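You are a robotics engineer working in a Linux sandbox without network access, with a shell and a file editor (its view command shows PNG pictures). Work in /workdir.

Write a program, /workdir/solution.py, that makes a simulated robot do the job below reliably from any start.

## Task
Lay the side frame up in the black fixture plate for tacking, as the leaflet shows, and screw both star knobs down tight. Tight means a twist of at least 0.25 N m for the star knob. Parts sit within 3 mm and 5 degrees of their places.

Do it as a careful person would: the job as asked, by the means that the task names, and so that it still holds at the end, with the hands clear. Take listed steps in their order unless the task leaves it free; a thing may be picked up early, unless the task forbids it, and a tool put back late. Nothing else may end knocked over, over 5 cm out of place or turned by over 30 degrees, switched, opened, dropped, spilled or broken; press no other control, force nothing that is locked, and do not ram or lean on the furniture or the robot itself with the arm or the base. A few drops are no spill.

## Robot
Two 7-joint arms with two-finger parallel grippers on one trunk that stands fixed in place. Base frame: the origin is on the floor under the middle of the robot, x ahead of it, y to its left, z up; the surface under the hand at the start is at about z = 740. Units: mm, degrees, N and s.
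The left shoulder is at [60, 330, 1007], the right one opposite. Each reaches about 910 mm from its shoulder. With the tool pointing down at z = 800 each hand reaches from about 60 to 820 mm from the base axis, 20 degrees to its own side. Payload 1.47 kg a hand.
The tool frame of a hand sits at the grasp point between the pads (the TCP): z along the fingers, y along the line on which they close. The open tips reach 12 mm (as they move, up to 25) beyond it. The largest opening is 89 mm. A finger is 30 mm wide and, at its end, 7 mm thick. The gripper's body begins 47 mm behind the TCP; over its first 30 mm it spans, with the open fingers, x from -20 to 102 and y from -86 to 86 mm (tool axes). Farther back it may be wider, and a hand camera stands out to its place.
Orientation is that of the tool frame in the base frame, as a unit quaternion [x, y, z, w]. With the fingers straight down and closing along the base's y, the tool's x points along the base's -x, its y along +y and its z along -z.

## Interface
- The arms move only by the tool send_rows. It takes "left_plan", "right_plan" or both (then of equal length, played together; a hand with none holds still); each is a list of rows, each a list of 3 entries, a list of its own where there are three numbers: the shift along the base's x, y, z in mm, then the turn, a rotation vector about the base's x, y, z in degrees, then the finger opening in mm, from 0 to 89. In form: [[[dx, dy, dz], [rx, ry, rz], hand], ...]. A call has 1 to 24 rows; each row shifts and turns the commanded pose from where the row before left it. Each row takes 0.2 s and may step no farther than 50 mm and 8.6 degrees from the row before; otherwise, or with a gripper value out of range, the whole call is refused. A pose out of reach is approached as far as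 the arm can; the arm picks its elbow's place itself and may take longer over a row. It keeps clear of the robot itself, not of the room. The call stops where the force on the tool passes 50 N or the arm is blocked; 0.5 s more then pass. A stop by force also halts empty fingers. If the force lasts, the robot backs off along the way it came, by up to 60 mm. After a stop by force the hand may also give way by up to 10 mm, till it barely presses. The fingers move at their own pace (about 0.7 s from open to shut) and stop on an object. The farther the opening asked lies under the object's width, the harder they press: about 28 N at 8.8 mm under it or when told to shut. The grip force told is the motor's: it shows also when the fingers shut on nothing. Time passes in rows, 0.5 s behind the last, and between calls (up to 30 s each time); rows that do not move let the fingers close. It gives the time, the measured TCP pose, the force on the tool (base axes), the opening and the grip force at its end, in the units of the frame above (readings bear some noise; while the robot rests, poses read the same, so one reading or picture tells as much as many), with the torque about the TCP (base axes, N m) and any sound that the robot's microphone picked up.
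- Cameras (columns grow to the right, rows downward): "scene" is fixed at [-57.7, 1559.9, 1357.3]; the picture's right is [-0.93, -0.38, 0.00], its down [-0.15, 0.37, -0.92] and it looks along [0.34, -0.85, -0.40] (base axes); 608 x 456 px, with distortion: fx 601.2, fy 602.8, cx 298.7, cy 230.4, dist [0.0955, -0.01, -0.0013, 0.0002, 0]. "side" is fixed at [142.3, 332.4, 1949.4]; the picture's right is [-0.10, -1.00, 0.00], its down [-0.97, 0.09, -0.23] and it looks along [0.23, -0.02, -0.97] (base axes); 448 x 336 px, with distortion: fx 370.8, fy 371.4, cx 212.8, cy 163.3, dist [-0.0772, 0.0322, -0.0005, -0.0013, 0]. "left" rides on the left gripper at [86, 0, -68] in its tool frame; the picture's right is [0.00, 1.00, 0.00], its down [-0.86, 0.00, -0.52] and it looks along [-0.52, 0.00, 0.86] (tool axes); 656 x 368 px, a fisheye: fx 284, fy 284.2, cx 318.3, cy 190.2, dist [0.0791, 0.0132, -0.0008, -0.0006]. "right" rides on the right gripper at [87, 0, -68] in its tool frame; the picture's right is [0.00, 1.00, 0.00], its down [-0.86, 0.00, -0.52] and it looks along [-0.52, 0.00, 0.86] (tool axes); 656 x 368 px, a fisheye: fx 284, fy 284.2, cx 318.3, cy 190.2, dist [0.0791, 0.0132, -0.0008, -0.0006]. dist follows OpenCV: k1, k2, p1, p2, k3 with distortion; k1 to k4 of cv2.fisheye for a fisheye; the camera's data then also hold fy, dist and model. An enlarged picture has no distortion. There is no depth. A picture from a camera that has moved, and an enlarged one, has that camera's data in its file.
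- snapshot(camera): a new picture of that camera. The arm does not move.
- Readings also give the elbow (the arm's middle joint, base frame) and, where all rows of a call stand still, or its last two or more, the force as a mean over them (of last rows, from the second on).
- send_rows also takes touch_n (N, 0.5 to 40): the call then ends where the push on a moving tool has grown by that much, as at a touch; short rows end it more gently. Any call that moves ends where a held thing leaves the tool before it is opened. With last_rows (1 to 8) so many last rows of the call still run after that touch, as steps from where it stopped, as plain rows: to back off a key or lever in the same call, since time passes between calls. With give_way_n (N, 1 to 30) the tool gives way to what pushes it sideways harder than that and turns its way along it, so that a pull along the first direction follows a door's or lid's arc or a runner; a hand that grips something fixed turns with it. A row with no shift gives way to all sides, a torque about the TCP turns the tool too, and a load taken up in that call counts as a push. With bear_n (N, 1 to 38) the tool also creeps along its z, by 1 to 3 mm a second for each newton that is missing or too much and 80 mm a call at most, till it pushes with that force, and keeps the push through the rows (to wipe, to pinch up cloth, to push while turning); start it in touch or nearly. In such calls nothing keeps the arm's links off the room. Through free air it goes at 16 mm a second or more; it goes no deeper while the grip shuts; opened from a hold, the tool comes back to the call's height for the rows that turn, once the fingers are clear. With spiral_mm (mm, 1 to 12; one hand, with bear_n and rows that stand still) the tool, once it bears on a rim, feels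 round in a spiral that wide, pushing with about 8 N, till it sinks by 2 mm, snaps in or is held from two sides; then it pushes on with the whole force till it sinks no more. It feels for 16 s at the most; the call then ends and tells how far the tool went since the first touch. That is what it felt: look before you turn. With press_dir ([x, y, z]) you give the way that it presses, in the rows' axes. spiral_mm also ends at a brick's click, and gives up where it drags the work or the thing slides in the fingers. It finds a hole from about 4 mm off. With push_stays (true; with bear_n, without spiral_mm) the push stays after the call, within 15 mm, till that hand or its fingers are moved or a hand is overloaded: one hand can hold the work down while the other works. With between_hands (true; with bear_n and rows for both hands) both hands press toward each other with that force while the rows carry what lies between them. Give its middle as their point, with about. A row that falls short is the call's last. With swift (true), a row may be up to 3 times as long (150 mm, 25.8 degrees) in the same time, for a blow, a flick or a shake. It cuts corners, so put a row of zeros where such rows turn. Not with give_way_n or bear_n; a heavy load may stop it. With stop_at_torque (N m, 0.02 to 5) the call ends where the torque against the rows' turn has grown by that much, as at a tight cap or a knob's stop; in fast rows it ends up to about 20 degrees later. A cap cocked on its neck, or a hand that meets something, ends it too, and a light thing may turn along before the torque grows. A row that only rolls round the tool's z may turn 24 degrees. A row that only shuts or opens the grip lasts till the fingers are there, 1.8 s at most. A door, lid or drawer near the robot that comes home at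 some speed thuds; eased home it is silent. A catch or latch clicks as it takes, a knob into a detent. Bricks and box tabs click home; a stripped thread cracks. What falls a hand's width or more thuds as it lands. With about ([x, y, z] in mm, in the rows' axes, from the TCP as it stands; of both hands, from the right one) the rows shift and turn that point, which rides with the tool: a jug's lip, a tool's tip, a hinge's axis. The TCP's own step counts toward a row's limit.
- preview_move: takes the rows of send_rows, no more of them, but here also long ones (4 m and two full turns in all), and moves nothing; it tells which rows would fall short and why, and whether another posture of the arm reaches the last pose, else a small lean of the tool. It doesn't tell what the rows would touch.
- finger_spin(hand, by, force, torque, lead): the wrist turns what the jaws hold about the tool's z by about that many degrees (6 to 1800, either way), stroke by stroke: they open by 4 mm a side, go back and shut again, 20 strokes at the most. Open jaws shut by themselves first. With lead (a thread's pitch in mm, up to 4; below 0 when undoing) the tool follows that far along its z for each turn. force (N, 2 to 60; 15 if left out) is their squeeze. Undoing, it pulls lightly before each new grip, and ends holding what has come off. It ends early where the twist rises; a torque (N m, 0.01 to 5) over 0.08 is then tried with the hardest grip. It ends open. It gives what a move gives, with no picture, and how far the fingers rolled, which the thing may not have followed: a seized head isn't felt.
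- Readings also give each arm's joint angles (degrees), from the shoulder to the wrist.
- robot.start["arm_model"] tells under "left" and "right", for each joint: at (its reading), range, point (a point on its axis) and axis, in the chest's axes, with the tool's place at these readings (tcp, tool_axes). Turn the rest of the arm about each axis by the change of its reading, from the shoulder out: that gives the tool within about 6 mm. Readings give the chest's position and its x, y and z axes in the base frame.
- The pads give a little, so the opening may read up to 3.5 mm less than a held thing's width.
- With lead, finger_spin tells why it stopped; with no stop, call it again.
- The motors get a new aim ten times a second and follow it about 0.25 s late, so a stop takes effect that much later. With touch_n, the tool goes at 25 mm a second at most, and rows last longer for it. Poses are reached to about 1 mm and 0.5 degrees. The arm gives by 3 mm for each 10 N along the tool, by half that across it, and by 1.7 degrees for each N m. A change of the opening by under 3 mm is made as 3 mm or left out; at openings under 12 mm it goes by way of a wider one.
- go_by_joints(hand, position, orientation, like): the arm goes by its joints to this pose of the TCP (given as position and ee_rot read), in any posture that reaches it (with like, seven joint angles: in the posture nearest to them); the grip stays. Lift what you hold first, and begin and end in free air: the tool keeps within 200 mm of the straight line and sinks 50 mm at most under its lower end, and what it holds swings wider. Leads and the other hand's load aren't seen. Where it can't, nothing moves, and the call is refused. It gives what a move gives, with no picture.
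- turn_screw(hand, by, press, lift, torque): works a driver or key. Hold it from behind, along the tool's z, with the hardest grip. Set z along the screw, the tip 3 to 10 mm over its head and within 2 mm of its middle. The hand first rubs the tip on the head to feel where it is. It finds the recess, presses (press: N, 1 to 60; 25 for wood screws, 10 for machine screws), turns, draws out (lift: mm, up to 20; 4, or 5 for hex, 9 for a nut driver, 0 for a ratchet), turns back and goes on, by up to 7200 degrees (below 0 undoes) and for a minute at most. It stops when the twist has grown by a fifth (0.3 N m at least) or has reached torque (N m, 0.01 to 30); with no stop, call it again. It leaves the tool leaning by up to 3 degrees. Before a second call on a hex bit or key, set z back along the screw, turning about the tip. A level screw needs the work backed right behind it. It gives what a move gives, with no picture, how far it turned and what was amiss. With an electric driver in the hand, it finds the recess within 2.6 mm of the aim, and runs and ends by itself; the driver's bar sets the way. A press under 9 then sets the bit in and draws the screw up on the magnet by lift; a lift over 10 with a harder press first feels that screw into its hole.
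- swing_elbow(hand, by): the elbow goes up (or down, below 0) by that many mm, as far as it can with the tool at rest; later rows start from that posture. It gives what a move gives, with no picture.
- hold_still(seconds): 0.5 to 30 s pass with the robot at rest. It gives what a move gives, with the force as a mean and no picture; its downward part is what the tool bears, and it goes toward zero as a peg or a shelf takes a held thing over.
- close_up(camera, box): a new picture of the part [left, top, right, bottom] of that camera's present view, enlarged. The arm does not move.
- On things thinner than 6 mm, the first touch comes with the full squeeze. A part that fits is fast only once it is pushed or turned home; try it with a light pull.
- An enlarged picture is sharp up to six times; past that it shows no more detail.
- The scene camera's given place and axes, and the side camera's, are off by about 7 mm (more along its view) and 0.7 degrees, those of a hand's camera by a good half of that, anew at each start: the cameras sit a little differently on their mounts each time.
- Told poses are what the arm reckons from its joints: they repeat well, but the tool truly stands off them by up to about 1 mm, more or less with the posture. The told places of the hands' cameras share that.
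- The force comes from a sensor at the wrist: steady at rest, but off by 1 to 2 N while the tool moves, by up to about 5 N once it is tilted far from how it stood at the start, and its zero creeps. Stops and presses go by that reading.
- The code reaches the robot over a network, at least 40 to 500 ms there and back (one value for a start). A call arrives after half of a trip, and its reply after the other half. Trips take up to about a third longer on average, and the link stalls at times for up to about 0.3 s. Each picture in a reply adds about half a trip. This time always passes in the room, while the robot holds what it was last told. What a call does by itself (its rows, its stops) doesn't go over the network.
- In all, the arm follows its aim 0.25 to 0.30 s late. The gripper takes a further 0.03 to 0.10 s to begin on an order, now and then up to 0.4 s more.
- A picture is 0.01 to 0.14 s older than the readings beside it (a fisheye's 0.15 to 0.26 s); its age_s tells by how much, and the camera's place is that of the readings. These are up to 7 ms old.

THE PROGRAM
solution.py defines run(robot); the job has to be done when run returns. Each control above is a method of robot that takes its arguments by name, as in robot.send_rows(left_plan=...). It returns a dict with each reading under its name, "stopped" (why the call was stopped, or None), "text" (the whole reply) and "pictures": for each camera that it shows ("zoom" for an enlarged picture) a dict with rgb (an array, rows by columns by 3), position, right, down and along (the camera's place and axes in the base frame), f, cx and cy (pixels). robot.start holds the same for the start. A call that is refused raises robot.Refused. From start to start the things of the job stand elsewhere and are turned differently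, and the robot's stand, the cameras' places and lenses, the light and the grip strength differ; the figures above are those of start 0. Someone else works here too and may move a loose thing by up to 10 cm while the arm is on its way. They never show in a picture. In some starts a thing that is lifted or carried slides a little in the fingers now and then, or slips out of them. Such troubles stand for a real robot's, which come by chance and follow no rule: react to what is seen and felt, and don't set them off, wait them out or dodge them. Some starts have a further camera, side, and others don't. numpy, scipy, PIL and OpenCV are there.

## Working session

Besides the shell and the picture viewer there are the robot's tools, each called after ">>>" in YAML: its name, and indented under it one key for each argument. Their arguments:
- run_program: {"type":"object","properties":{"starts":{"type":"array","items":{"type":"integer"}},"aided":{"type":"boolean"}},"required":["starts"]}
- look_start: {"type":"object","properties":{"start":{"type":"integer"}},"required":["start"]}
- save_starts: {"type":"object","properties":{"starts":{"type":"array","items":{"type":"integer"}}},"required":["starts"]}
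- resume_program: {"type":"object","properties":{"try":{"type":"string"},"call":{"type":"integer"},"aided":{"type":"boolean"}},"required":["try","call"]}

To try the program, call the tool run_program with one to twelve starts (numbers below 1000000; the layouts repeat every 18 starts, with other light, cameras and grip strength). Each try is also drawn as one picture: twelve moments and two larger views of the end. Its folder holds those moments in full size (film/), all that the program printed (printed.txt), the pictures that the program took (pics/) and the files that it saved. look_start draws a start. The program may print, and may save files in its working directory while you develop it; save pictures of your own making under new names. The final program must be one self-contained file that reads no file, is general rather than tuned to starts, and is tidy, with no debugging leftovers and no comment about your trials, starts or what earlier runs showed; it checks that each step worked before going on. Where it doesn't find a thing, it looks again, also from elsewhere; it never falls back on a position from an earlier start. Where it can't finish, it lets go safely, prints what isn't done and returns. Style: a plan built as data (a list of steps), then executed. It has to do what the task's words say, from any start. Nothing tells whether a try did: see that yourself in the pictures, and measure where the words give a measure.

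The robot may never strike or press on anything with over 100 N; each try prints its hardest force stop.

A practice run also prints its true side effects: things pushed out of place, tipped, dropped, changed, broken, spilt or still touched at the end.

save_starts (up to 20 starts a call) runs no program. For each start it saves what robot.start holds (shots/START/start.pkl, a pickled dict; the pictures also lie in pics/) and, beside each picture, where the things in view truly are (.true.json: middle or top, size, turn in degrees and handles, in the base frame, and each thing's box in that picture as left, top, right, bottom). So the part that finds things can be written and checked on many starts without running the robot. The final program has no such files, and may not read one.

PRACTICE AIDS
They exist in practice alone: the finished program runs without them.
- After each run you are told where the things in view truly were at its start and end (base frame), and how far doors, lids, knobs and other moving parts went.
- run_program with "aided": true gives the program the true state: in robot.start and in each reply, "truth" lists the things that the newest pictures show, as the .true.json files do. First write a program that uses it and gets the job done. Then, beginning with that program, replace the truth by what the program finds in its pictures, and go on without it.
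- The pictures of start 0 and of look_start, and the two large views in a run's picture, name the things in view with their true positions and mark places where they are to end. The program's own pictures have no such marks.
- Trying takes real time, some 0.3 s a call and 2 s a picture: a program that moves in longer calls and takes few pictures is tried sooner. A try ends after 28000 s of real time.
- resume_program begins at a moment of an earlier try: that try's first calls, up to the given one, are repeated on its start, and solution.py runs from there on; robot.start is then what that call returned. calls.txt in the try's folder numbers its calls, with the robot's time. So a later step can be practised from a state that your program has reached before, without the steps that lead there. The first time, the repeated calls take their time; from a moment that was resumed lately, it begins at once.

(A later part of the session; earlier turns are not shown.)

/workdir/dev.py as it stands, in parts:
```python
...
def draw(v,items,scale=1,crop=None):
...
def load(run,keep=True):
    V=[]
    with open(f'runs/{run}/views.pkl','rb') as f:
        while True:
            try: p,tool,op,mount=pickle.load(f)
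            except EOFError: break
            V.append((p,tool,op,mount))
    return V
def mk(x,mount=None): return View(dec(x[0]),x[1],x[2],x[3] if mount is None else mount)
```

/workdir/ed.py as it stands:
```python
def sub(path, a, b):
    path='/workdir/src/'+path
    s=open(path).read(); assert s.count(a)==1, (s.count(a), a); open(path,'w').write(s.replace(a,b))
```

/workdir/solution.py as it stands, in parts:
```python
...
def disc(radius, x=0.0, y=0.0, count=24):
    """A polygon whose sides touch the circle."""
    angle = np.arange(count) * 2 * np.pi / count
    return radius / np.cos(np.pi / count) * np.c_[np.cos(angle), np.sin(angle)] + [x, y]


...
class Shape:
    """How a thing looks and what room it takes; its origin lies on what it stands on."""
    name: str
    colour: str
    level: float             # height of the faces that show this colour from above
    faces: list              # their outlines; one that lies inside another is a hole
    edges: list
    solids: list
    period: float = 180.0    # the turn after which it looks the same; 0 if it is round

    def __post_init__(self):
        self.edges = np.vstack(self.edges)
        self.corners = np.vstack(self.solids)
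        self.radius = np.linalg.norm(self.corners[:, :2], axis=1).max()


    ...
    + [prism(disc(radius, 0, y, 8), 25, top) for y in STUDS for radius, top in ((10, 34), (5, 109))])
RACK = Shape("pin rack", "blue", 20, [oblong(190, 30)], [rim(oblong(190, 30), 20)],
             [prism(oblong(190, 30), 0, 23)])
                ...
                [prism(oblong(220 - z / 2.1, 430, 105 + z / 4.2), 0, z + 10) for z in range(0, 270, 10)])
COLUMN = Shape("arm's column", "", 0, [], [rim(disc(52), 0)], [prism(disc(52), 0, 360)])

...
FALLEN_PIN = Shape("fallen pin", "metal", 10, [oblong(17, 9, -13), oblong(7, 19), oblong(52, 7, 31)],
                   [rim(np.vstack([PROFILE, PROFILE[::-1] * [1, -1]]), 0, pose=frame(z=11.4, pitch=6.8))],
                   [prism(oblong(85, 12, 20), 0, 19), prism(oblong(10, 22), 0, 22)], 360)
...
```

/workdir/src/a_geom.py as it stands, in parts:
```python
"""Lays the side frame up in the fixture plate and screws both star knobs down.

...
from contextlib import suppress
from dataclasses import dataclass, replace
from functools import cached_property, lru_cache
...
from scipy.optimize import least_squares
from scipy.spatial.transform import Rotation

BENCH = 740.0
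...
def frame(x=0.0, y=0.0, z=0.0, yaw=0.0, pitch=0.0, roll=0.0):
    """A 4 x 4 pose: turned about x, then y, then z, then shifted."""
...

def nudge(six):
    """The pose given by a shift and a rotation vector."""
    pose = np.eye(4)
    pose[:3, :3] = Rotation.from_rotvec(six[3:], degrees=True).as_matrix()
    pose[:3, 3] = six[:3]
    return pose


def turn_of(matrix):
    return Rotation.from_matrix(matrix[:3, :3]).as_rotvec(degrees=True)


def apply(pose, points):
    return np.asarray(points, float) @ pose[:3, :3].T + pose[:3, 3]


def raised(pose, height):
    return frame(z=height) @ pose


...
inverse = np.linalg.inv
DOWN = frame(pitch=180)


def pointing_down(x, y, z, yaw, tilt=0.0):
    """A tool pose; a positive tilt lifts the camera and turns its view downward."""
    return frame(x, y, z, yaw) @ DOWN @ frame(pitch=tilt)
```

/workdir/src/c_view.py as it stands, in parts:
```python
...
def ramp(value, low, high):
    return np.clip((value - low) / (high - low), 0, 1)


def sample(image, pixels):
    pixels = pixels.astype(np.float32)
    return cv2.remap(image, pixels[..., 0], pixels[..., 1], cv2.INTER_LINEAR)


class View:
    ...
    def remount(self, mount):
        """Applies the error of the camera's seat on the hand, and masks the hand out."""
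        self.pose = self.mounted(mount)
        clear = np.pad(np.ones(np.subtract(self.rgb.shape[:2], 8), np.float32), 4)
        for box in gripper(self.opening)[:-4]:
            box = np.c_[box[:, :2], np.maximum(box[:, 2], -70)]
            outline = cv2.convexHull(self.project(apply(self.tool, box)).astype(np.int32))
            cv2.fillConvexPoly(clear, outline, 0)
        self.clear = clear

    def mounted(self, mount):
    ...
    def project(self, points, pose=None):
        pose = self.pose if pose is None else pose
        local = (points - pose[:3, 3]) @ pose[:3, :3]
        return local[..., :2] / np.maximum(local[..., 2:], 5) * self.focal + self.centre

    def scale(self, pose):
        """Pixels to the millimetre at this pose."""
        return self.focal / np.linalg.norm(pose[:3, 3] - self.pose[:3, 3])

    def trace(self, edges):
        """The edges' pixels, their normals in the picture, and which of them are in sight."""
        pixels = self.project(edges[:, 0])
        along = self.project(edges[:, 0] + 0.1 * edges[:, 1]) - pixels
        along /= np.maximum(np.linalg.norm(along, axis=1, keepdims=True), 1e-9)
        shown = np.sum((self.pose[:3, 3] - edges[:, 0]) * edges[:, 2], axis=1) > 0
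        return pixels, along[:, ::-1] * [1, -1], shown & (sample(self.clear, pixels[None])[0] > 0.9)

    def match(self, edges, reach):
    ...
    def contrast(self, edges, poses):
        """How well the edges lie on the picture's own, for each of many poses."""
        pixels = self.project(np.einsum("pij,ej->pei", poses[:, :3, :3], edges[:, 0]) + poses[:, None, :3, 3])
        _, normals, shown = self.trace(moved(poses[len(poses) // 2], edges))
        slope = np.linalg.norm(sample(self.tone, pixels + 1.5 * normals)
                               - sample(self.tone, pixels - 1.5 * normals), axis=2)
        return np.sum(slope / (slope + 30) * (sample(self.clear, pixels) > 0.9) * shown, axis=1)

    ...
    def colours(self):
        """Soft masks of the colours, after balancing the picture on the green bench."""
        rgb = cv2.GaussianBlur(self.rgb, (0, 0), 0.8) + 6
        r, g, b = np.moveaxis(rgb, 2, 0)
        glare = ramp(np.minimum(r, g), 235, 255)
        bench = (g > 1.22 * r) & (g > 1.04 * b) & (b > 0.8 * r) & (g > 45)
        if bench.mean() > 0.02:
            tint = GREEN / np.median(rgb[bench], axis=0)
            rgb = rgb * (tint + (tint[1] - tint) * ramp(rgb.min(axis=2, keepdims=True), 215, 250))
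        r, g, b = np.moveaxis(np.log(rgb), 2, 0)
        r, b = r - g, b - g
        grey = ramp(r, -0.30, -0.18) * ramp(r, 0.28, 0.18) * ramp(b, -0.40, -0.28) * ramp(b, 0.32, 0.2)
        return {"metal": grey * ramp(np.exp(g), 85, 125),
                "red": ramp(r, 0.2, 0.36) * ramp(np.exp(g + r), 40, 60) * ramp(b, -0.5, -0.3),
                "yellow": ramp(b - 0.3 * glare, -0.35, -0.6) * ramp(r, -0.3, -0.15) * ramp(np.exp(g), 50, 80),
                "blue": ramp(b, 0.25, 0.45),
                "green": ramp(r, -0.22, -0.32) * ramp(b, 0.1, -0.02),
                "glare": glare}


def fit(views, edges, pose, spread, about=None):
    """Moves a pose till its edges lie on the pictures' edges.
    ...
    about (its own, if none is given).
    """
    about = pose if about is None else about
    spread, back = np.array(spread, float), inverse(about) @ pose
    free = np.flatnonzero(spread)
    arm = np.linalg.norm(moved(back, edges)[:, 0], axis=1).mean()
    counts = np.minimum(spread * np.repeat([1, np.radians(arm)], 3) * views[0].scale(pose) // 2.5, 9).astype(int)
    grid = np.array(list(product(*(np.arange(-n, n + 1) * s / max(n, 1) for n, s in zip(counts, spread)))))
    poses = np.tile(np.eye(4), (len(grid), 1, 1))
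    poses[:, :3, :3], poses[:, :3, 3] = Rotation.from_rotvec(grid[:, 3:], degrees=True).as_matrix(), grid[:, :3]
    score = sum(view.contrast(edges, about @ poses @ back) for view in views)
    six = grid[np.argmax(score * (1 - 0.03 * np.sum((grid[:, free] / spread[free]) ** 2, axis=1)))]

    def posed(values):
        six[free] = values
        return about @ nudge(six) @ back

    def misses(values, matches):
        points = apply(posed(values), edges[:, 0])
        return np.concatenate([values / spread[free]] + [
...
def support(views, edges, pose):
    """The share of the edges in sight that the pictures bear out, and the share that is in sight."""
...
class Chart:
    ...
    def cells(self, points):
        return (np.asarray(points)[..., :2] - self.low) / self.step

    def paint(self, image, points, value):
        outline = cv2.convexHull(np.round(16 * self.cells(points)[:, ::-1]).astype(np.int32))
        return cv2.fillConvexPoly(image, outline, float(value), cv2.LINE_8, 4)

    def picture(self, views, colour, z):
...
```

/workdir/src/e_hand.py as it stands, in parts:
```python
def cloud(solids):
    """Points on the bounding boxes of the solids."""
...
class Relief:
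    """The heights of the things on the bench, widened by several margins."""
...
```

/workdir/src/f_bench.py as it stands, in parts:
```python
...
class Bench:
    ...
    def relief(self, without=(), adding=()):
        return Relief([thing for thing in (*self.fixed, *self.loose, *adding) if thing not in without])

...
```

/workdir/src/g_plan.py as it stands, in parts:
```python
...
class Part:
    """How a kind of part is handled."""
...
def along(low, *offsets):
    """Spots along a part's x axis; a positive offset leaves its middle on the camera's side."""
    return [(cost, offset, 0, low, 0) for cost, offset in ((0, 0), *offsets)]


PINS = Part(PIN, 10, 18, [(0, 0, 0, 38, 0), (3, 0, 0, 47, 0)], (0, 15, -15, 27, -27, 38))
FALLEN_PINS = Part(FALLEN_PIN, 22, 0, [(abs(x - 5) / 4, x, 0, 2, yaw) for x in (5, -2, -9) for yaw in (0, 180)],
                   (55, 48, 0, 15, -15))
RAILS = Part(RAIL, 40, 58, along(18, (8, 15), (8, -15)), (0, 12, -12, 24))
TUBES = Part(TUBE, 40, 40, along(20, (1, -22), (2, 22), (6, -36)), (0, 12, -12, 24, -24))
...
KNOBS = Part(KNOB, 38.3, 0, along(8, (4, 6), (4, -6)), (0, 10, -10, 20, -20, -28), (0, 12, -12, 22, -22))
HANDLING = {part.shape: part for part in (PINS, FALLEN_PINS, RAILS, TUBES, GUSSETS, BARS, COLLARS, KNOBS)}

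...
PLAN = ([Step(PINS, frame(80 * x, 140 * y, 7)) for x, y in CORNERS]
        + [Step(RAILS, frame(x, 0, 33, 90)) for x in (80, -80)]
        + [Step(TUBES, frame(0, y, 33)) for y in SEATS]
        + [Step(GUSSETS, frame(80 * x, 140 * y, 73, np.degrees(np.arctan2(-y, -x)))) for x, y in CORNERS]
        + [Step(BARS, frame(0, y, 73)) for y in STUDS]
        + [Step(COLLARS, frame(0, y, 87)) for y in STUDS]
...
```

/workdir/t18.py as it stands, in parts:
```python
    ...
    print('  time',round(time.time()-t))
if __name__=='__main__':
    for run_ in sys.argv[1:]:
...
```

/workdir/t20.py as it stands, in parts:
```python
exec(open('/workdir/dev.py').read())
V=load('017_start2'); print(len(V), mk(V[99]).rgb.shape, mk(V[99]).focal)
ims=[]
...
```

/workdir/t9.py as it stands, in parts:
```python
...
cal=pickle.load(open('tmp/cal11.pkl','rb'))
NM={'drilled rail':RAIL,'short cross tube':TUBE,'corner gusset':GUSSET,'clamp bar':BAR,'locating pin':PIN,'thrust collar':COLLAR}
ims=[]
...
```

View /workdir/tmp/a.png

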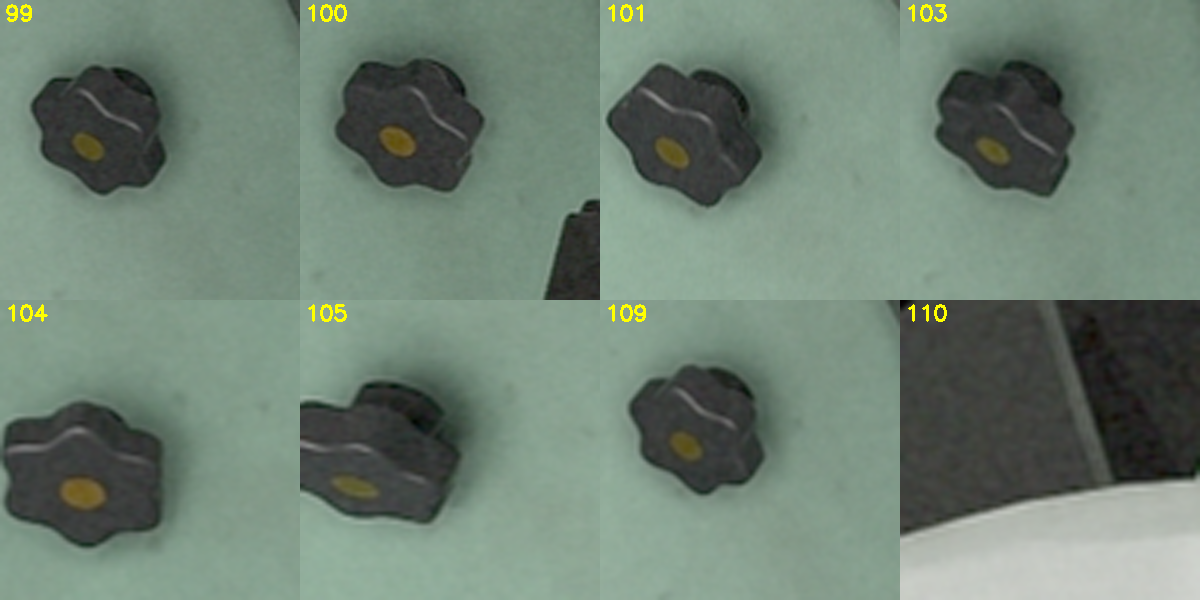

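```bash
cd /workdir && cp -r src tmp/src_v2 && cat > src/b_parts.py <<'E'

# ---------------------------------------------------------------- parts

def oblong(length, width, x=0.0, y=0.0):
    return np.array([[-1, -1], [1, -1], [1, 1], [-1, 1]]) * [length / 2, width / 2] + [x, y]


def disc(radius, x=0.0, y=0.0, count=24):
    """A polygon whose sides touch the circle."""
    angle = np.arange(count) * 2 * np.pi / count
    return radius / np.cos(np.pi / count) * np.c_[np.cos(angle), np.sin(angle)] + [x, y]


def prism(outline, bottom, top):
    return np.array([[x, y, z] for z in (bottom, top) for x, y in outline])


def drum(radius, bottom, top, x=0.0, y=0.0):
    return prism(disc(0.985 * radius, x, y, 12), bottom, top)


def square_tube(length):
    """A 40 mm tube along x, with rounded corners."""
    section = np.array([[20, 17.6], [17.6, 20]])
    section = np.vstack([section @ frame(yaw=yaw)[:2, :2].T for yaw in range(0, 360, 90)])
    return apply(frame(z=20, pitch=90), prism(section, -length / 2, length / 2))


def edge(a, b, front, back, spacing):
    """Points from a to b, each with its stretch of the edge and two directions.

    A point shows where the camera lies towards just one of these directions.
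    """
    count = int(np.clip(np.linalg.norm(b - a) / spacing, 1, 24))
    return [[a + (b - a) * (k + 0.5) / count, (b - a) / count, front, back] for k in range(count)]


def rim(outline, z, side=0, pose=np.eye(4)):
    """The edges of a level outline.

    They show from above (side 0), or only where the wall under them faces the
    camera (1) or is turned away from it (-1).
    """
    corners, rows = np.c_[outline, np.full(len(outline), z)], []
    for a, b in zip(corners, np.roll(corners, -1, axis=0)):
        rows += edge(a, b, side * np.cross(b - a, UP) if side else UP, np.zeros(3), 3)
    return moved(pose, np.array(rows))


def contours(solid):
    """The edges of a prism; they show where they are a part of its silhouette."""
    low, high = np.split(solid, 2)
    axis, rows = unit(high[0] - low[0]), []
    walls = unit(np.cross(np.roll(low, -1, axis=0) - low, axis))
    for k, wall in enumerate(walls):
        rows += edge(low[k - 1], low[k], walls[k - 1], -axis, 7) + edge(high[k - 1], high[k], walls[k - 1], axis, 7)
        rows += edge(low[k], high[k], walls[k - 1], wall, 7)
    return np.array(rows)


def moved(pose, edges):
    edges = edges @ pose[:3, :3].T
    edges[:, 0] += pose[:3, 3]
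    return edges


def in_sight(edges, eyes):
    """Which of the edges show from this eye, or from each of several."""
    front, back = (eyes @ edges[:, k].T > np.sum(edges[:, k] * edges[:, 0], axis=1) for k in (2, 3))
    return front ^ back


@dataclass(eq=False)
class Shape:
    """How a thing looks and what room it takes; its origin lies on what it stands on."""
    name: str
    colour: str
    level: float             # height of the faces that show this colour from above
    faces: list              # their outlines; one that lies inside another is a hole
    edges: list
    solids: list
    period: float = 180.0    # the turn after which it looks the same; 0 if it is round
    rolls: tuple = (0,)      # the same for turns about its x axis
    tints: tuple = ()        # the colours of the solids, where these are other ones

    def __post_init__(self):
        self.edges = np.vstack(self.edges)
        self.contours = np.vstack([contours(solid) for solid in self.solids])
        self.corners = np.vstack(self.solids)
        self.middle = (self.corners.min(axis=0) + self.corners.max(axis=0)) / 2
        self.radius = np.linalg.norm(self.corners[:, :2], axis=1).max()
        self.tints = self.tints or (self.colour,) * len(self.solids)


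@dataclass(eq=False)
class Thing:
    shape: Shape
    pose: np.ndarray
    set_aside: bool = False

    @property
    def tipped(self):
        return self.pose[2, 2] < 0.9999

    @property
    def edges(self):
        return self.shape.contours if self.tipped else self.shape.edges

    @property
    def solids(self):
        return [apply(self.pose, solid) for solid in self.shape.solids]

    @property
    def middle(self):
        return apply(self.pose, self.shape.middle)


SEATS = (140, 0, -140)
STUDS = (62, -62)
CORNERS = ((1, 1), (1, -1), (-1, 1), (-1, -1))
PLATE = Shape(
    "fixture plate", "yellow", 33, [oblong(80, 44, 0, y) for y in SEATS],
    [rim(oblong(230, 380), 25, -1)] + [rim(oblong(80, 41, 0, y), 33) for y in SEATS]
    + [rim(disc(6.25, x, y, 12), 25) for x in (80, -80) for y in range(-140, 141, 70)],
    [prism(oblong(230, 380), 0, 25)] + [prism(oblong(80, 41, 0, y), 25, 33) for y in SEATS]
    + [prism(oblong(36, 54, 0, y), 25, 45) for y in SEATS]
    + [drum(7, 25, 32, 102 * x, 177 * y) for x, y in CORNERS]
    + [drum(radius, 25, top, 0, y) for y in STUDS for radius, top in ((10, 34), (5, 109))],
    tints=("dark",) + ("yellow",) * 6 + ("metal",) * 8)
RACK = Shape("pin rack", "blue", 20, [oblong(190, 30)], [rim(oblong(190, 30), 20)],
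             [prism(oblong(190, 30), 0, 23)])
LEAFLET = Shape("leaflet", "metal", 8, [oblong(10, 420, 5)],
                [rim(oblong(297, 420, 148.5), 0, pose=frame(pitch=-61))],
                [prism(oblong(220 - z / 2.1, 430, 105 + z / 4.2), 0, z + 10) for z in range(0, 270, 10)])
COLUMN = Shape("arm's column", "metal", 0, [], [rim(disc(52), 0)], [drum(52, 0, 360)])

PIN = Shape("pin", "metal", 26, [disc(11)], [rim(disc(10.75), 26), rim(disc(2.5, count=12), 84)],
            [drum(6, 0, 18), drum(11, 18, 26), drum(5, 26, 84)], 0)
RAIL = Shape("rail", "metal", 40, [oblong(318, 36)],
             [rim(oblong(317.4, 36), 40), rim(disc(5.36, 140), 40), rim(disc(5.36, -140), 40)],
             [square_tube(320)], rolls=(0, 180))
TUBE = Shape("cross tube", "metal", 40, [oblong(117, 36)], [rim(oblong(116.4, 36), 40)],
             [square_tube(119)], rolls=(0, 90, 180, 270))
BLANK = np.array([[-20, -20], [60, -20], [60, -12], [-12, 60], [-20, 60]]) @ frame(yaw=-45)[:2, :2].T
GUSSET = Shape("gusset", "metal", 3, [BLANK, disc(5.4)],
               [rim(BLANK, 3), rim(disc(5.4), 3), rim(oblong(4, 70, 31.9), 22)],
               [prism(BLANK, 0, 3), prism(oblong(4, 70, 31.9), 0, 22)], 360)
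BAR = Shape("clamp bar", "red", 14, [oblong(190, 22), disc(5.5)],
            [rim(oblong(190, 22), 14), rim(disc(5.5), 14)], [prism(oblong(190, 22), 0, 14)], rolls=(0, 180))
COLLAR = Shape("collar", "yellow", 12, [disc(12.2)],
               [rim(disc(12.1), 12), rim(disc(5.9), 12)], [drum(12.5, 0, 12)], 0, (0, 180))
STAR = disc(1, count=48) * (19.2 + 1.8 * np.cos(np.arange(48) * np.pi / 4))[:, None]
KNOB = Shape("star knob", "yellow", 24, [disc(5)], [rim(disc(5), 24), rim(STAR, 23, -1), rim(STAR, 11, 1)],
             [drum(11, 0, 11), prism(STAR[::2], 11, 24)], 60, tints=("dark", "dark"))
E
python3 - <<'E'
from ed import sub
sub('a_geom.py','''def turn_of(matrix):''','''def unit(vectors):
    return vectors / np.maximum(np.linalg.norm(vectors, axis=-1, keepdims=True), 1e-9)


def turn_of(matrix):''')
sub('a_geom.py','''def nudge(six):
    """The pose given by a shift and a rotation vector."""
    pose = np.eye(4)
    pose[:3, :3] = Rotation.from_rotvec(six[3:], degrees=True).as_matrix()
    pose[:3, 3] = six[:3]
    return pose
''','''def nudge(six):
    """The pose given by a shift and a rotation vector, or a pose for each of many."""
    pose = np.tile(np.eye(4), (*six.shape[:-1], 1, 1))
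    pose[..., :3, :3] = Rotation.from_rotvec(six[..., 3:], degrees=True).as_matrix()
    pose[..., :3, 3] = six[..., :3]
    return pose
''')
sub('a_geom.py','''    return np.asarray(points, float) @ pose[:3, :3].T + pose[:3, 3]
''','''    return np.asarray(points, float) @ pose[:3, :3].T + pose[:3, 3]


def apply_each(poses, points):
    return points @ np.swapaxes(poses[:, :3, :3], 1, 2) + poses[:, None, :3, 3]
''')
sub('a_geom.py','''DOWN = frame(pitch=180)
''','''UP = np.array([0, 0, 1.0])
DOWN = frame(pitch=180)
''')
sub('a_geom.py','''    return frame(x, y, z, yaw) @ DOWN @ frame(pitch=tilt)

''','''    return frame(x, y, z, yaw) @ DOWN @ frame(pitch=tilt)
''')
sub('c_view.py','''        along = self.project(edges[:, 0] + 0.1 * edges[:, 1]) - pixels
        along /= np.maximum(np.linalg.norm(along, axis=1, keepdims=True), 1e-9)
        shown = np.sum((self.pose[:3, 3] - edges[:, 0]) * edges[:, 2], axis=1) > 0
        return pixels, along[:, ::-1] * [1, -1], shown & (sample(self.clear, pixels[None])[0] > 0.9)
''','''        along = unit(self.project(edges[:, 0] + 0.1 * edges[:, 1]) - pixels)
        shown = in_sight(edges, self.pose[:3, 3]) & (sample(self.clear, pixels[None])[0] > 0.9)
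        return pixels, along[:, ::-1] * [1, -1], shown
''')
sub('c_view.py','''        pixels = self.project(np.einsum("pij,ej->pei", poses[:, :3, :3], edges[:, 0]) + poses[:, None, :3, 3])
''','''        pixels = self.project(apply_each(poses, edges[:, 0]))
''')
sub('c_view.py','''    poses = np.tile(np.eye(4), (len(grid), 1, 1))
    poses[:, :3, :3], poses[:, :3, 3] = Rotation.from_rotvec(grid[:, 3:], degrees=True).as_matrix(), grid[:, :3]
    score = sum(view.contrast(edges, about @ poses @ back) for view in views)
''','''    score = sum(view.contrast(edges, about @ nudge(grid) @ back) for view in views)
''')
sub('c_view.py','''                "blue": ramp(b, 0.25, 0.45),
''','''                "dark": ramp(np.exp(g), 85, 60) * ramp(r, -0.28, -0.16) * ramp(r, 0.3, 0.2),
                "blue": ramp(b, 0.25, 0.45),
''')
sub('c_view.py','''            box = np.c_[box[:, :2], np.maximum(box[:, 2], -70)]
            outline = cv2.convexHull(self.project(apply(self.tool, box)).astype(np.int32))
            cv2.fillConvexPoly(clear, outline, 0)
        self.clear = clear
''','''            self.paint(clear, apply(self.tool, np.c_[box[:, :2], np.maximum(box[:, 2], -70)]), 0)
        self.clear = clear
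''')
sub('c_view.py','''    def scale(self, pose):''','''    def paint(self, image, points, value):
        cv2.fillConvexPoly(image, cv2.convexHull(self.project(points).astype(np.int32)), value)

    def scale(self, pose):''')
E
cat > src/f_tipped.py <<'E'


# ---------------------------------------------------------------- parts that have fallen

def strangeness(view, things, outline, colour):
    """How much each pixel looks like an unknown thing of this colour; NaN where that cannot be told."""
    unknown, alike, other, bench = range(4)
    expected = np.full(view.clear.shape, unknown, np.uint8)
    view.paint(expected, np.c_[outline, np.full(len(outline), BENCH)], bench)
    solids = [pair for thing in things for pair in zip(thing.solids, thing.shape.tints)]
    for solid, tint in sorted(solids, key=lambda pair: pair[0][:, 2].max()):
        view.paint(expected, solid, alike if tint == colour else other)
    expected = cv2.erode(expected, np.ones((9, 9), np.uint8))
    mask = np.maximum(view.colours[colour], 0.7 * (1 - view.colours["green"]) * (expected == bench))
    return np.where((expected > alike) & (view.clear > 0), mask, np.nan).astype(np.float32)


def blurred(mask, size):
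    known = ~np.isnan(mask)
    total, weight = (cv2.GaussianBlur(image, (0, 0), size) for image in (np.nan_to_num(mask), np.float32(known)))
    return np.where(known, total / np.maximum(weight, 1e-3), np.nan)


def look_up(view, mask, points):
    column, row = np.moveaxis(np.clip(view.project(points) + 0.5, 0, len(mask) - 1).astype(int), -1, 0)
    return mask[row, column]


def strange_points(views, masks, relief, centre, reach):
    """Points just above the known things round the centre, and how strange all the views find them."""
    steps = np.arange(-reach, reach, 4.0)
    points = np.array(np.meshgrid(centre[0] + steps, centre[1] + steps, np.arange(5, 50, 10.0))).reshape(3, -1).T
    points[:, 2] += relief.height(points)
    values = np.array([look_up(view, mask, points) for view, mask in zip(views, masks)])
    return points, np.nansum(values, axis=0) / np.maximum(np.sum(values >= 0, axis=0), 0.7 * len(views))


def outline_match(views, masks, shape, poses, depth):
    """For each pose, the length of the silhouette that has the masks on its inner side alone."""
    points, stretches, fronts, backs = np.moveaxis(shape.contours, 1, 0)
    total = np.zeros(len(poses))
    for view, mask in zip(views, masks):
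        eyes = apply_each(inverse(poses), view.pose[None, :3, 3])[:, 0]
        p, e = np.nonzero(in_sight(shape.contours, eyes))
        across = np.cross(stretches[e], unit(eyes[p] - points[e]))
        outward = depth * unit(across) * np.sign(np.sum(across * (fronts + backs)[e], axis=1, keepdims=True))
        sides = apply_each(poses[p], np.stack([points[e] - outward, points[e] + outward], axis=1))
        inner, outer = look_up(view, mask, sides).T
        total += np.bincount(p, np.nan_to_num(inner - outer) * np.linalg.norm(across, axis=1), len(poses))
    return total / len(views)


def find_tipped(views, masks, shape, relief, centre):
    """The pose in which a thing of this shape best explains the masks, and how sure that is (0 to 1).

    Random poses through the strange points are bred on, with ever smaller changes.
    """
    random, body = np.random.default_rng(0), cloud(shape.solids)[::7]
    size = np.linalg.norm(shape.corners - shape.middle, axis=1).max()

    def judged(poses, depth):
        points = apply_each(poses, body)
        gaps = (points[..., 2] - relief.height(points)).min(axis=1) + 3
        poses[:, 2, 3] -= np.minimum(gaps, 0)
        soft = [blurred(mask, 0.6 * depth * view.scale(poses[0])) for view, mask in zip(views, masks)]
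        return outline_match(views, soft, shape, poses, depth) * (1 - np.clip(gaps - 6, 0, 100) / 200)

    seeds, strange = strange_points(views, masks, relief, centre, size + 40)
    poses = np.tile(np.eye(4), (20000, 1, 1))
    poses[:, :3, :3] = Rotation.from_quat(random.normal(size=(len(poses), 4))).as_matrix()
    heights = np.ptp(apply_each(poses, shape.corners)[..., 2], axis=1)
    poses = poses[np.argsort(heights - random.exponential(25, len(poses)))[:4000]]
    weights = strange.astype(float) ** 6 + 1e-12
    poses[:, :3, 3] = (random.choice(seeds, len(poses), p=weights / weights.sum())
                       - apply_each(poses, random.choice(body, (len(poses), 1)))[:, 0])
    poses = poses[np.argsort(-judged(poses, 5))[:24]]
    for depth in np.geomspace(6, 1.2, 24):
        spread = depth * np.r_[[1.5] * 3, np.degrees(2 / np.maximum(np.ptp(body, axis=0) / 2, 1)[[1, 0, 0]].clip(8))]
        changes = random.normal(size=(len(poses), 40, 6)) * spread * (random.random((len(poses), 40, 6)) < 0.5)
        changes[:, 0] = 0
        brood = poses[:, None] @ frame(*shape.middle) @ nudge(changes.reshape(-1, 6)).reshape(-1, 40, 4, 4)
        brood = (brood @ frame(*-shape.middle)).reshape(-1, 4, 4)
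        scores = judged(brood, depth).reshape(-1, 40)
        best = np.argsort(-scores.max(axis=1))[:max(6, len(poses) - 1)]
        poses = brood[40 * best + scores.argmax(axis=1)[best]]
    return poses
E
cat > t21.py <<'E'
exec(open('/workdir/dev.py').read())
Relief.height=lambda self,points: self.layers[(*np.moveaxis(np.clip(np.round(self.chart.cells(points)).astype(int),0,np.subtract(self.chart.size,1)),-1,0),0)]
SH={s.name:s for s in list(globals().values()) if isinstance(s,Shape)}
def case(run,nums,shape,centre,nsteps,drop):
    d=pickle.load(open(f'runs/{run}/bench.pkl','rb')); V=load(run); views=[mk(V[n]) for n in nums]
    things=[Thing(SH[n],p) for n,p in d['fixed']]+[Thing(s.part.shape,d['plates'][0]@s.place) for s in PLAN[:nsteps]]
    done={s.part.shape for s in PLAN[:nsteps+1]}
    things+=[Thing(SH[n],p) for n,p in d['loose'] if SH[n] not in done and n not in drop]
    masks=[strangeness(v,things,d['outline'],shape.tints[0]) for v in views]
    t=time.time(); poses=find_tipped(views,masks,shape,Relief(things),centre); print(time.time()-t)
    for p in poses:
        q=fit(views,shape.contours,p,[1.5,1.5,1.5,3,3,3],p@frame(*shape.middle))
        print(apply(p,shape.middle),p[:3,2],outline_match(views,masks,shape,p[None],1.5),np.array(support(views,shape.contours,p)),'|',apply(q,shape.middle),q[:3,2],np.array(support(views,shape.contours,q)))
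    p=poses[0]; q=fit(views,shape.contours,p,[1.5,1.5,1.5,3,3,3],p@frame(*shape.middle))
    a=[draw(v,[(shape.contours,q)],2,320) for v in views]
    b=[cv2.resize(cv2.cvtColor(np.nan_to_num(m*255,nan=90).astype(np.uint8),cv2.COLOR_GRAY2BGR),(320,320)) for m in masks]
    return np.vstack([np.hstack(a),np.hstack(b)])
if __name__=='__main__':
    a=case('017_start2',[99,100,101,103],KNOB,[283,128],17,[])
    b=case('016_start5',[38,39,40,40],PIN,[410,7],3,[])
    cv2.imwrite('tmp/a.png',np.vstack([a,b]))
E
sed -i 's/^from dataclasses/from dataclasses/' src/a_geom.py; python3 - <<'E'
import re
s=open('/workdir/src/g_plan.py').read()
s=s.replace('''FALLEN_PINS = Part(FALLEN_PIN, 22, 0, [(abs(x - 5) / 4, x, 0, 2, yaw) for x in (5, -2, -9) for yaw in (0, 180)],
                   (55, 48, 0, 15, -15))
''','').replace('PINS, FALLEN_PINS, RAILS','PINS, RAILS')
open('/workdir/src/g_plan.py','w').write(s)
E
python3 t21.py
```

```text
1.3433120250701904
[269.14 135.52 761.61] [ 0.64  0.64 -0.43] [72.21] [0.29 0.54] | [268.61 135.74 761.65] [ 0.68  0.5  -0.54] [0.45 0.53]
[274.96 140.08 763.24] [-0.85 -0.47 -0.24] [65.52] [0.23 0.54] | [276.16 141.74 761.85] [-0.86 -0.49 -0.15] [0.42 0.58]
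[269.03 135.06 759.07] [ 0.67  0.6  -0.43] [74.92] [0.29 0.53] | [269.09 136.05 762.18] [ 0.67  0.48 -0.57] [0.4  0.53]
[268.31 136.62 762.23] [ 0.68  0.56 -0.48] [70.72] [0.35 0.55] | [267.89 136.33 762.25] [ 0.7   0.49 -0.52] [0.45 0.56]
[276.56 142.87 758.21] [-0.72 -0.56  0.41] [63.21] [0.31 0.53] | [275.44 141.38 755.32] [-0.71 -0.45  0.55] [0.52 0.53]
[276.13 141.28 759.72] [-0.77 -0.56 -0.3 ] [63.68] [0.28 0.54] | [276.26 142.2  759.5 ] [-0.82 -0.54 -0.18] [0.4  0.59]Traceback (most recent call last):
  File "/workdir/t21.py", line 20, in <module>
    b=case('016_start5',[38,39,40,40],PIN,[410,7],3,[])
  File "/workdir/t21.py", line 9, in case
    masks=[strangeness(v,things,d['outline'],shape.tints[0]) for v in views]
           ~~~~~~~~~~~^^^^^^^^^^^^^^^^^^^^^^^^^^^^^^^^^^^^^^
  File "/workdir/src/f_tipped.py", line 9, in strangeness
    view.paint(expected, np.c_[outline, np.full(len(outline), BENCH)], bench)
                         ~~~~~^^^^^^^^^^^^^^^^^^^^^^^^^^^^^^^^^^^^^^^
    res = self.concatenate(tuple(objs), axis=axis)
ValueError: all the input arrays must have same number of dimensions, but the array at index 0 has 3 dimension(s) and the array at index 1 has 2 dimension(s)
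```

View /workdir/tmp/a.png

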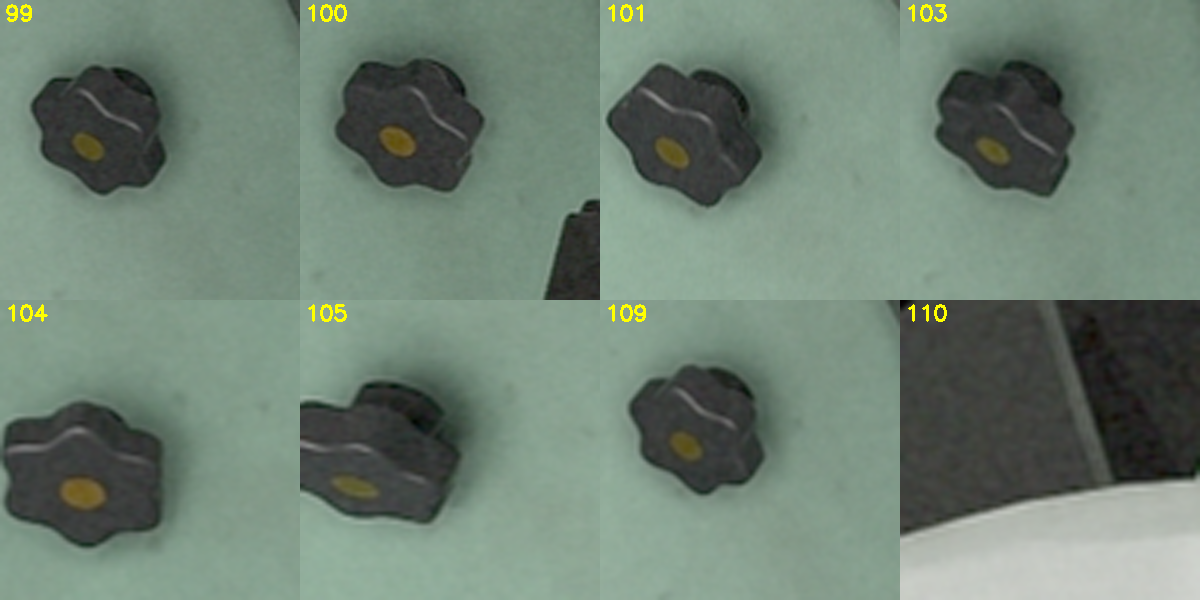

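```bash
cd /workdir && python3 - <<'E'
from ed import sub
sub('a_geom.py','from scipy.spatial.transform','from scipy.spatial import ConvexHull\nfrom scipy.spatial.transform')
sub('b_parts.py','''        self.tints = self.tints or (self.colour,) * len(self.solids)
''','''        self.tints = self.tints or (self.colour,) * len(self.solids)
        self.walls = [np.unique(ConvexHull(solid).equations.round(4), axis=0) for solid in self.solids]

    def silhouette(self, eyes):
        """The contours that bound the shape as seen from the eyes: for each its eye, its number and its ray."""
        eye, number = np.nonzero(in_sight(self.contours, eyes))
        points = self.contours[number, 0]
        rays, outer = unit(eyes[eye] - points), np.full(len(eye), True)
        for walls in self.walls if len(self.walls) > 1 else ():
            slopes = rays @ walls[:, :3].T + 1e-9
            reach = -(points @ walls[:, :3].T + walls[:, 3] + 0.4) / slopes
            outer &= np.where(slopes < 0, reach, -np.inf).max(axis=1) > np.where(slopes > 0, reach, np.inf).min(axis=1)
        return eye[outer], number[outer], rays[outer]
''')
sub('f_tipped.py','''        eyes = apply_each(inverse(poses), view.pose[None, :3, 3])[:, 0]
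        p, e = np.nonzero(in_sight(shape.contours, eyes))
        across = np.cross(stretches[e], unit(eyes[p] - points[e]))
''','''        p, e, rays = shape.silhouette(apply_each(inverse(poses), view.pose[None, :3, 3])[:, 0])
        across = np.cross(stretches[e], rays)
''')
sub('b_parts.py','''prism(STAR[::2], 11, 24)''','''prism(STAR[[k for k in range(48) if k % 8 in (1, 7)]], 11, 24)''')
s=open('t21.py').read()
s=s.replace("d['outline'],shape","np.reshape(d['outline'],(-1,2)),shape")
s=s.replace("""        q=fit(views,shape.contours,p,[1.5,1.5,1.5,3,3,3],p@frame(*shape.middle))
        print(apply(p,shape.middle),p[:3,2],outline_match(views,masks,shape,p[None],1.5),np.array(support(views,shape.contours,p)),'|',apply(q,shape.middle),q[:3,2],np.array(support(views,shape.contours,q)))
    p=poses[0]; q=fit(views,shape.contours,p,[1.5,1.5,1.5,3,3,3],p@frame(*shape.middle))
    a=[draw(v,[(shape.contours,q)],2,320) for v in views]""","""        print(apply(p,shape.middle),p[:3,2],outline_match(views,masks,shape,p[None],1.5),np.array([support([v],sil(shape,p,v),p)[0] for v in views]))
    q=poses[0]
    a=[draw(v,[(sil(shape,q,v),q)],3,320) for v in views]""").replace("def case","def sil(shape,p,v): return shape.contours[shape.silhouette(apply(inverse(p),v.pose[None,:3,3]))[1]]\ndef case")
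open('t21.py','w').write(s)
E
python3 t21.py
```

```text
1.8314173221588135
[274.92 138.62 760.5 ] [-0.87 -0.45  0.22] [54.41] [0.28 0.21 0.25 0.25]
[274.95 138.52 760.39] [-0.84 -0.5   0.22] [54.15] [0.24 0.2  0.2  0.28]
[274.81 138.95 762.27] [-0.85 -0.48  0.21] [53.86] [0.28 0.2  0.2  0.16]
[274.78 139.31 762.56] [-0.86 -0.45  0.21] [53.37] [0.36 0.08 0.16 0.2 ]
[274.78 139.22 763.15] [-0.88 -0.44  0.19] [53.05] [0.36 0.12 0.2  0.21]
[274.51 139.13 766.18] [-0.88 -0.45  0.18] [52.68] [0.2  0.16 0.08 0.28]
3.244178056716919
[411.15  10.71 761.7 ] [ 0.66 -0.75 -0.09] [85.93] [0.19 0.19 0.21 0.21]
[412.43   9.9  763.22] [ 0.64 -0.75 -0.15] [81.9] [0.26 0.38 0.21 0.21]
[412.29   9.18 761.01] [ 0.68 -0.7   0.21] [85.63] [0.21 0.26 0.49 0.49]
[412.52   9.76 762.15] [ 0.66 -0.74 -0.09] [77.27] [0.26 0.4  0.25 0.25]
[411.88   9.52 761.82] [ 0.68 -0.7   0.19] [81.85] [0.25 0.37 0.34 0.34]
[413.05   8.49 764.39] [ 0.68 -0.71  0.21] [83.41] [0.28 0.21 0.28 0.28]
```

View /workdir/tmp/a.png

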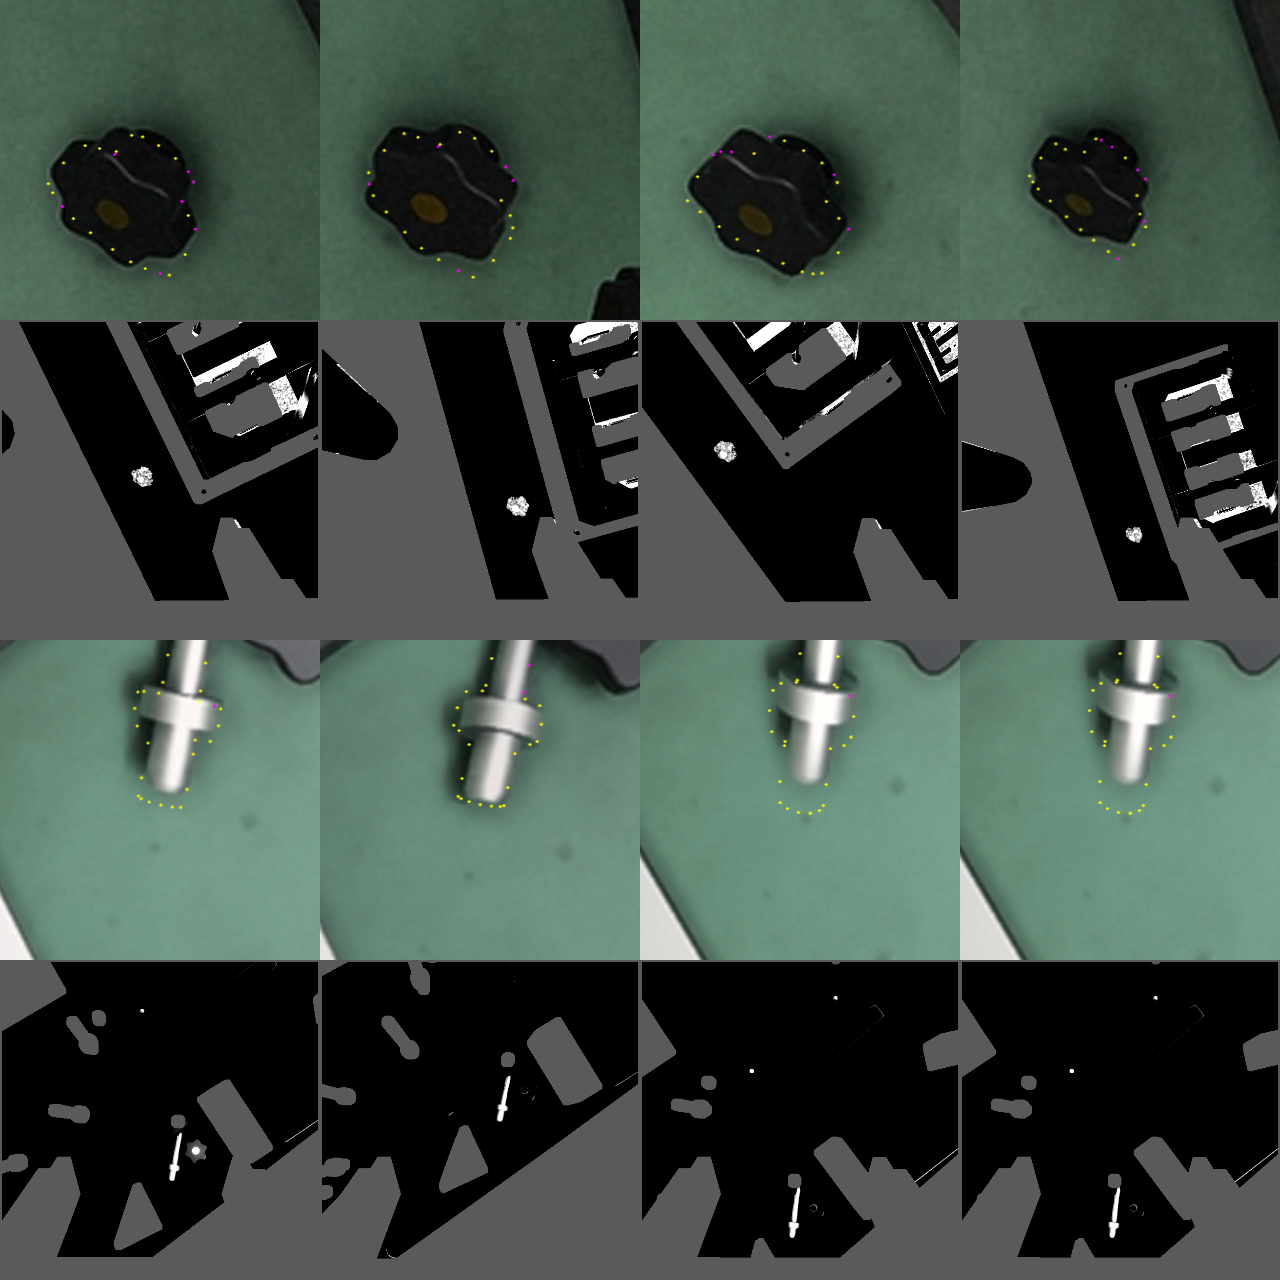

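```bash
cd /workdir && python3 - <<'E'
from ed import sub
sub('b_parts.py','''prism(STAR[[k for k in range(48) if k % 8 in (1, 7)]], 11, 24)''','''prism(STAR[::2], 11, 23.5)''')
sub('b_parts.py','''        self.contours = np.vstack([contours(solid) for solid in self.solids])
''','''        parts = [contours(solid) for solid in self.solids]
        self.contours, self.owners = np.vstack(parts), np.repeat(range(len(parts)), [len(part) for part in parts])
''')
sub('b_parts.py','''        points = self.contours[number, 0]
        rays, outer = unit(eyes[eye] - points), np.full(len(eye), True)
        for walls in self.walls if len(self.walls) > 1 else ():
            slopes = rays @ walls[:, :3].T + 1e-9
            reach = -(points @ walls[:, :3].T + walls[:, 3] + 0.4) / slopes
            outer &= np.where(slopes < 0, reach, -np.inf).max(axis=1) > np.where(slopes > 0, reach, np.inf).min(axis=1)
        return eye[outer], number[outer], rays[outer]
''','''        points = self.contours[number, 0]
        rays, outer = unit(eyes[eye] - points), np.full(len(eye), True)
        for solid, walls in enumerate(self.walls):
            others = outer & (self.owners[number] != solid)
            slopes = rays[others] @ walls[:, :3].T + 1e-9
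            reach = -(points[others] @ walls[:, :3].T + walls[:, 3]) / slopes
            entry, leaving = np.where(slopes < 0, reach, -np.inf), np.where(slopes > 0, reach, np.inf)
            outer[others] = entry.max(axis=1) > leaving.min(axis=1)
        return eye[outer], number[outer], rays[outer]
''')
sub('f_tipped.py','''def look_up(view, mask, points):
    column, row = np.moveaxis(np.clip(view.project(points) + 0.5, 0, len(mask) - 1).astype(int), -1, 0)
    return mask[row, column]
''','''def look_up(view, image, points):
    column, row = np.moveaxis(np.clip(view.project(points) + 0.5, 0, len(image) - 1).astype(int), -1, 0)
    return image[row, column]
''')
sub('f_tipped.py','''    total = np.zeros(len(poses))
''','''    total, length = np.zeros((2, len(poses)))
''')
sub('f_tipped.py','''        inner, outer = look_up(view, mask, sides).T
        total += np.bincount(p, np.nan_to_num(inner - outer) * np.linalg.norm(across, axis=1), len(poses))
    return total / len(views)
''','''        values = look_up(view, np.dstack([mask, view.tone, view.clear]), sides)
        step, weight = values[:, 0] - values[:, 1], np.linalg.norm(across, axis=1) * values[:, :, 4].min(axis=1)
        contrast = np.linalg.norm(step[:, 1:4], axis=1)
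        total += np.bincount(p, (np.nan_to_num(step[:, 0]) + contrast / (contrast + 30)) / 2 * weight, len(poses))
        length += np.bincount(p, weight, len(poses))
    return total / len(views), length / len(views)
''')
sub('f_tipped.py','''        return outline_match(views, soft, shape, poses, depth) * (1 - np.clip(gaps - 6, 0, 100) / 200)
''','''        borne, length = outline_match(views, soft, shape, poses, depth)
        return borne * (1 - np.clip(gaps - 3, 0, 100) / 150) - length * 0.3 / max(depth / 2, 1)
''')
sub('f_tipped.py','''.min(axis=1) + 3''','''.min(axis=1) + 1''')
sub('f_tipped.py','''np.geomspace(6, 1.2, 24)''','''np.geomspace(6, 0.9, 24)''')
s=open('t21.py').read()
s=s.replace("Relief.height=lambda self,points: self.layers[(*np.moveaxis(np.clip(np.round(self.chart.cells(points)).astype(int),0,np.subtract(self.chart.size,1)),-1,0),0)]","""def height(self,points):
    if not hasattr(self,'core'): self.core=cv2.erode(self.layers[...,0].copy(),np.ones((5,5),np.uint8))
    return self.core[tuple(np.moveaxis(np.clip(np.round(self.chart.cells(points)).astype(int),0,np.subtract(self.chart.size,1)),-1,0))]
Relief.height=height""").replace("outline_match(views,masks,shape,p[None],1.5)","np.ravel(outline_match(views,masks,shape,p[None],1.5))")
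open('t21.py','w').write(s)
E
python3 t21.py
```

```text
2.4384312629699707
[274.55 141.18 761.92] [-0.73 -0.54  0.42] [ 68.2  151.72] [0.75 0.42 0.45 0.53]
[274.62 138.56 764.9 ] [-0.86 -0.44  0.25] [ 69.9  159.23] [0.3  0.23 0.3  0.29]
[269.03 136.24 761.48] [ 0.58  0.49 -0.65] [ 66.59 156.65] [0.42 0.45 0.43 0.42]
[269.87 142.33 761.82] [ 0.76 -0.62 -0.18] [ 66.82 166.11] [0.28 0.43 0.21 0.23]
[277.12 135.52 761.2 ] [-0.54  0.7  -0.46] [ 65.82 169.41] [0.47 0.34 0.41 0.48]
[270.72 144.31 763.21] [ 0.27 -0.9  -0.35] [ 68.86 172.72] [0.3  0.45 0.42 0.29]
3.7515175342559814
[412.5    9.65 757.11] [ 0.68 -0.72  0.13] [ 98.65 194.29] [0.48 0.45 0.47 0.47]
[412.84  10.02 759.82] [ 0.66 -0.74  0.14] [ 97.05 193.97] [0.4  0.4  0.39 0.39]
[411.78   9.94 757.26] [ 0.68 -0.72  0.15] [ 97.27 193.96] [0.36 0.36 0.32 0.32]
[410.81  11.63 757.75] [ 0.67 -0.69  0.28] [ 93.53 185.15] [0.33 0.38 0.45 0.45]
[411.1   11.39 759.28] [ 0.66 -0.69  0.3 ] [ 91.81 184.51] [0.31 0.4  0.37 0.37]
[410.45  12.41 761.29] [ 0.65 -0.65  0.39] [ 87.   175.95] [0.29 0.48 0.38 0.38]
```

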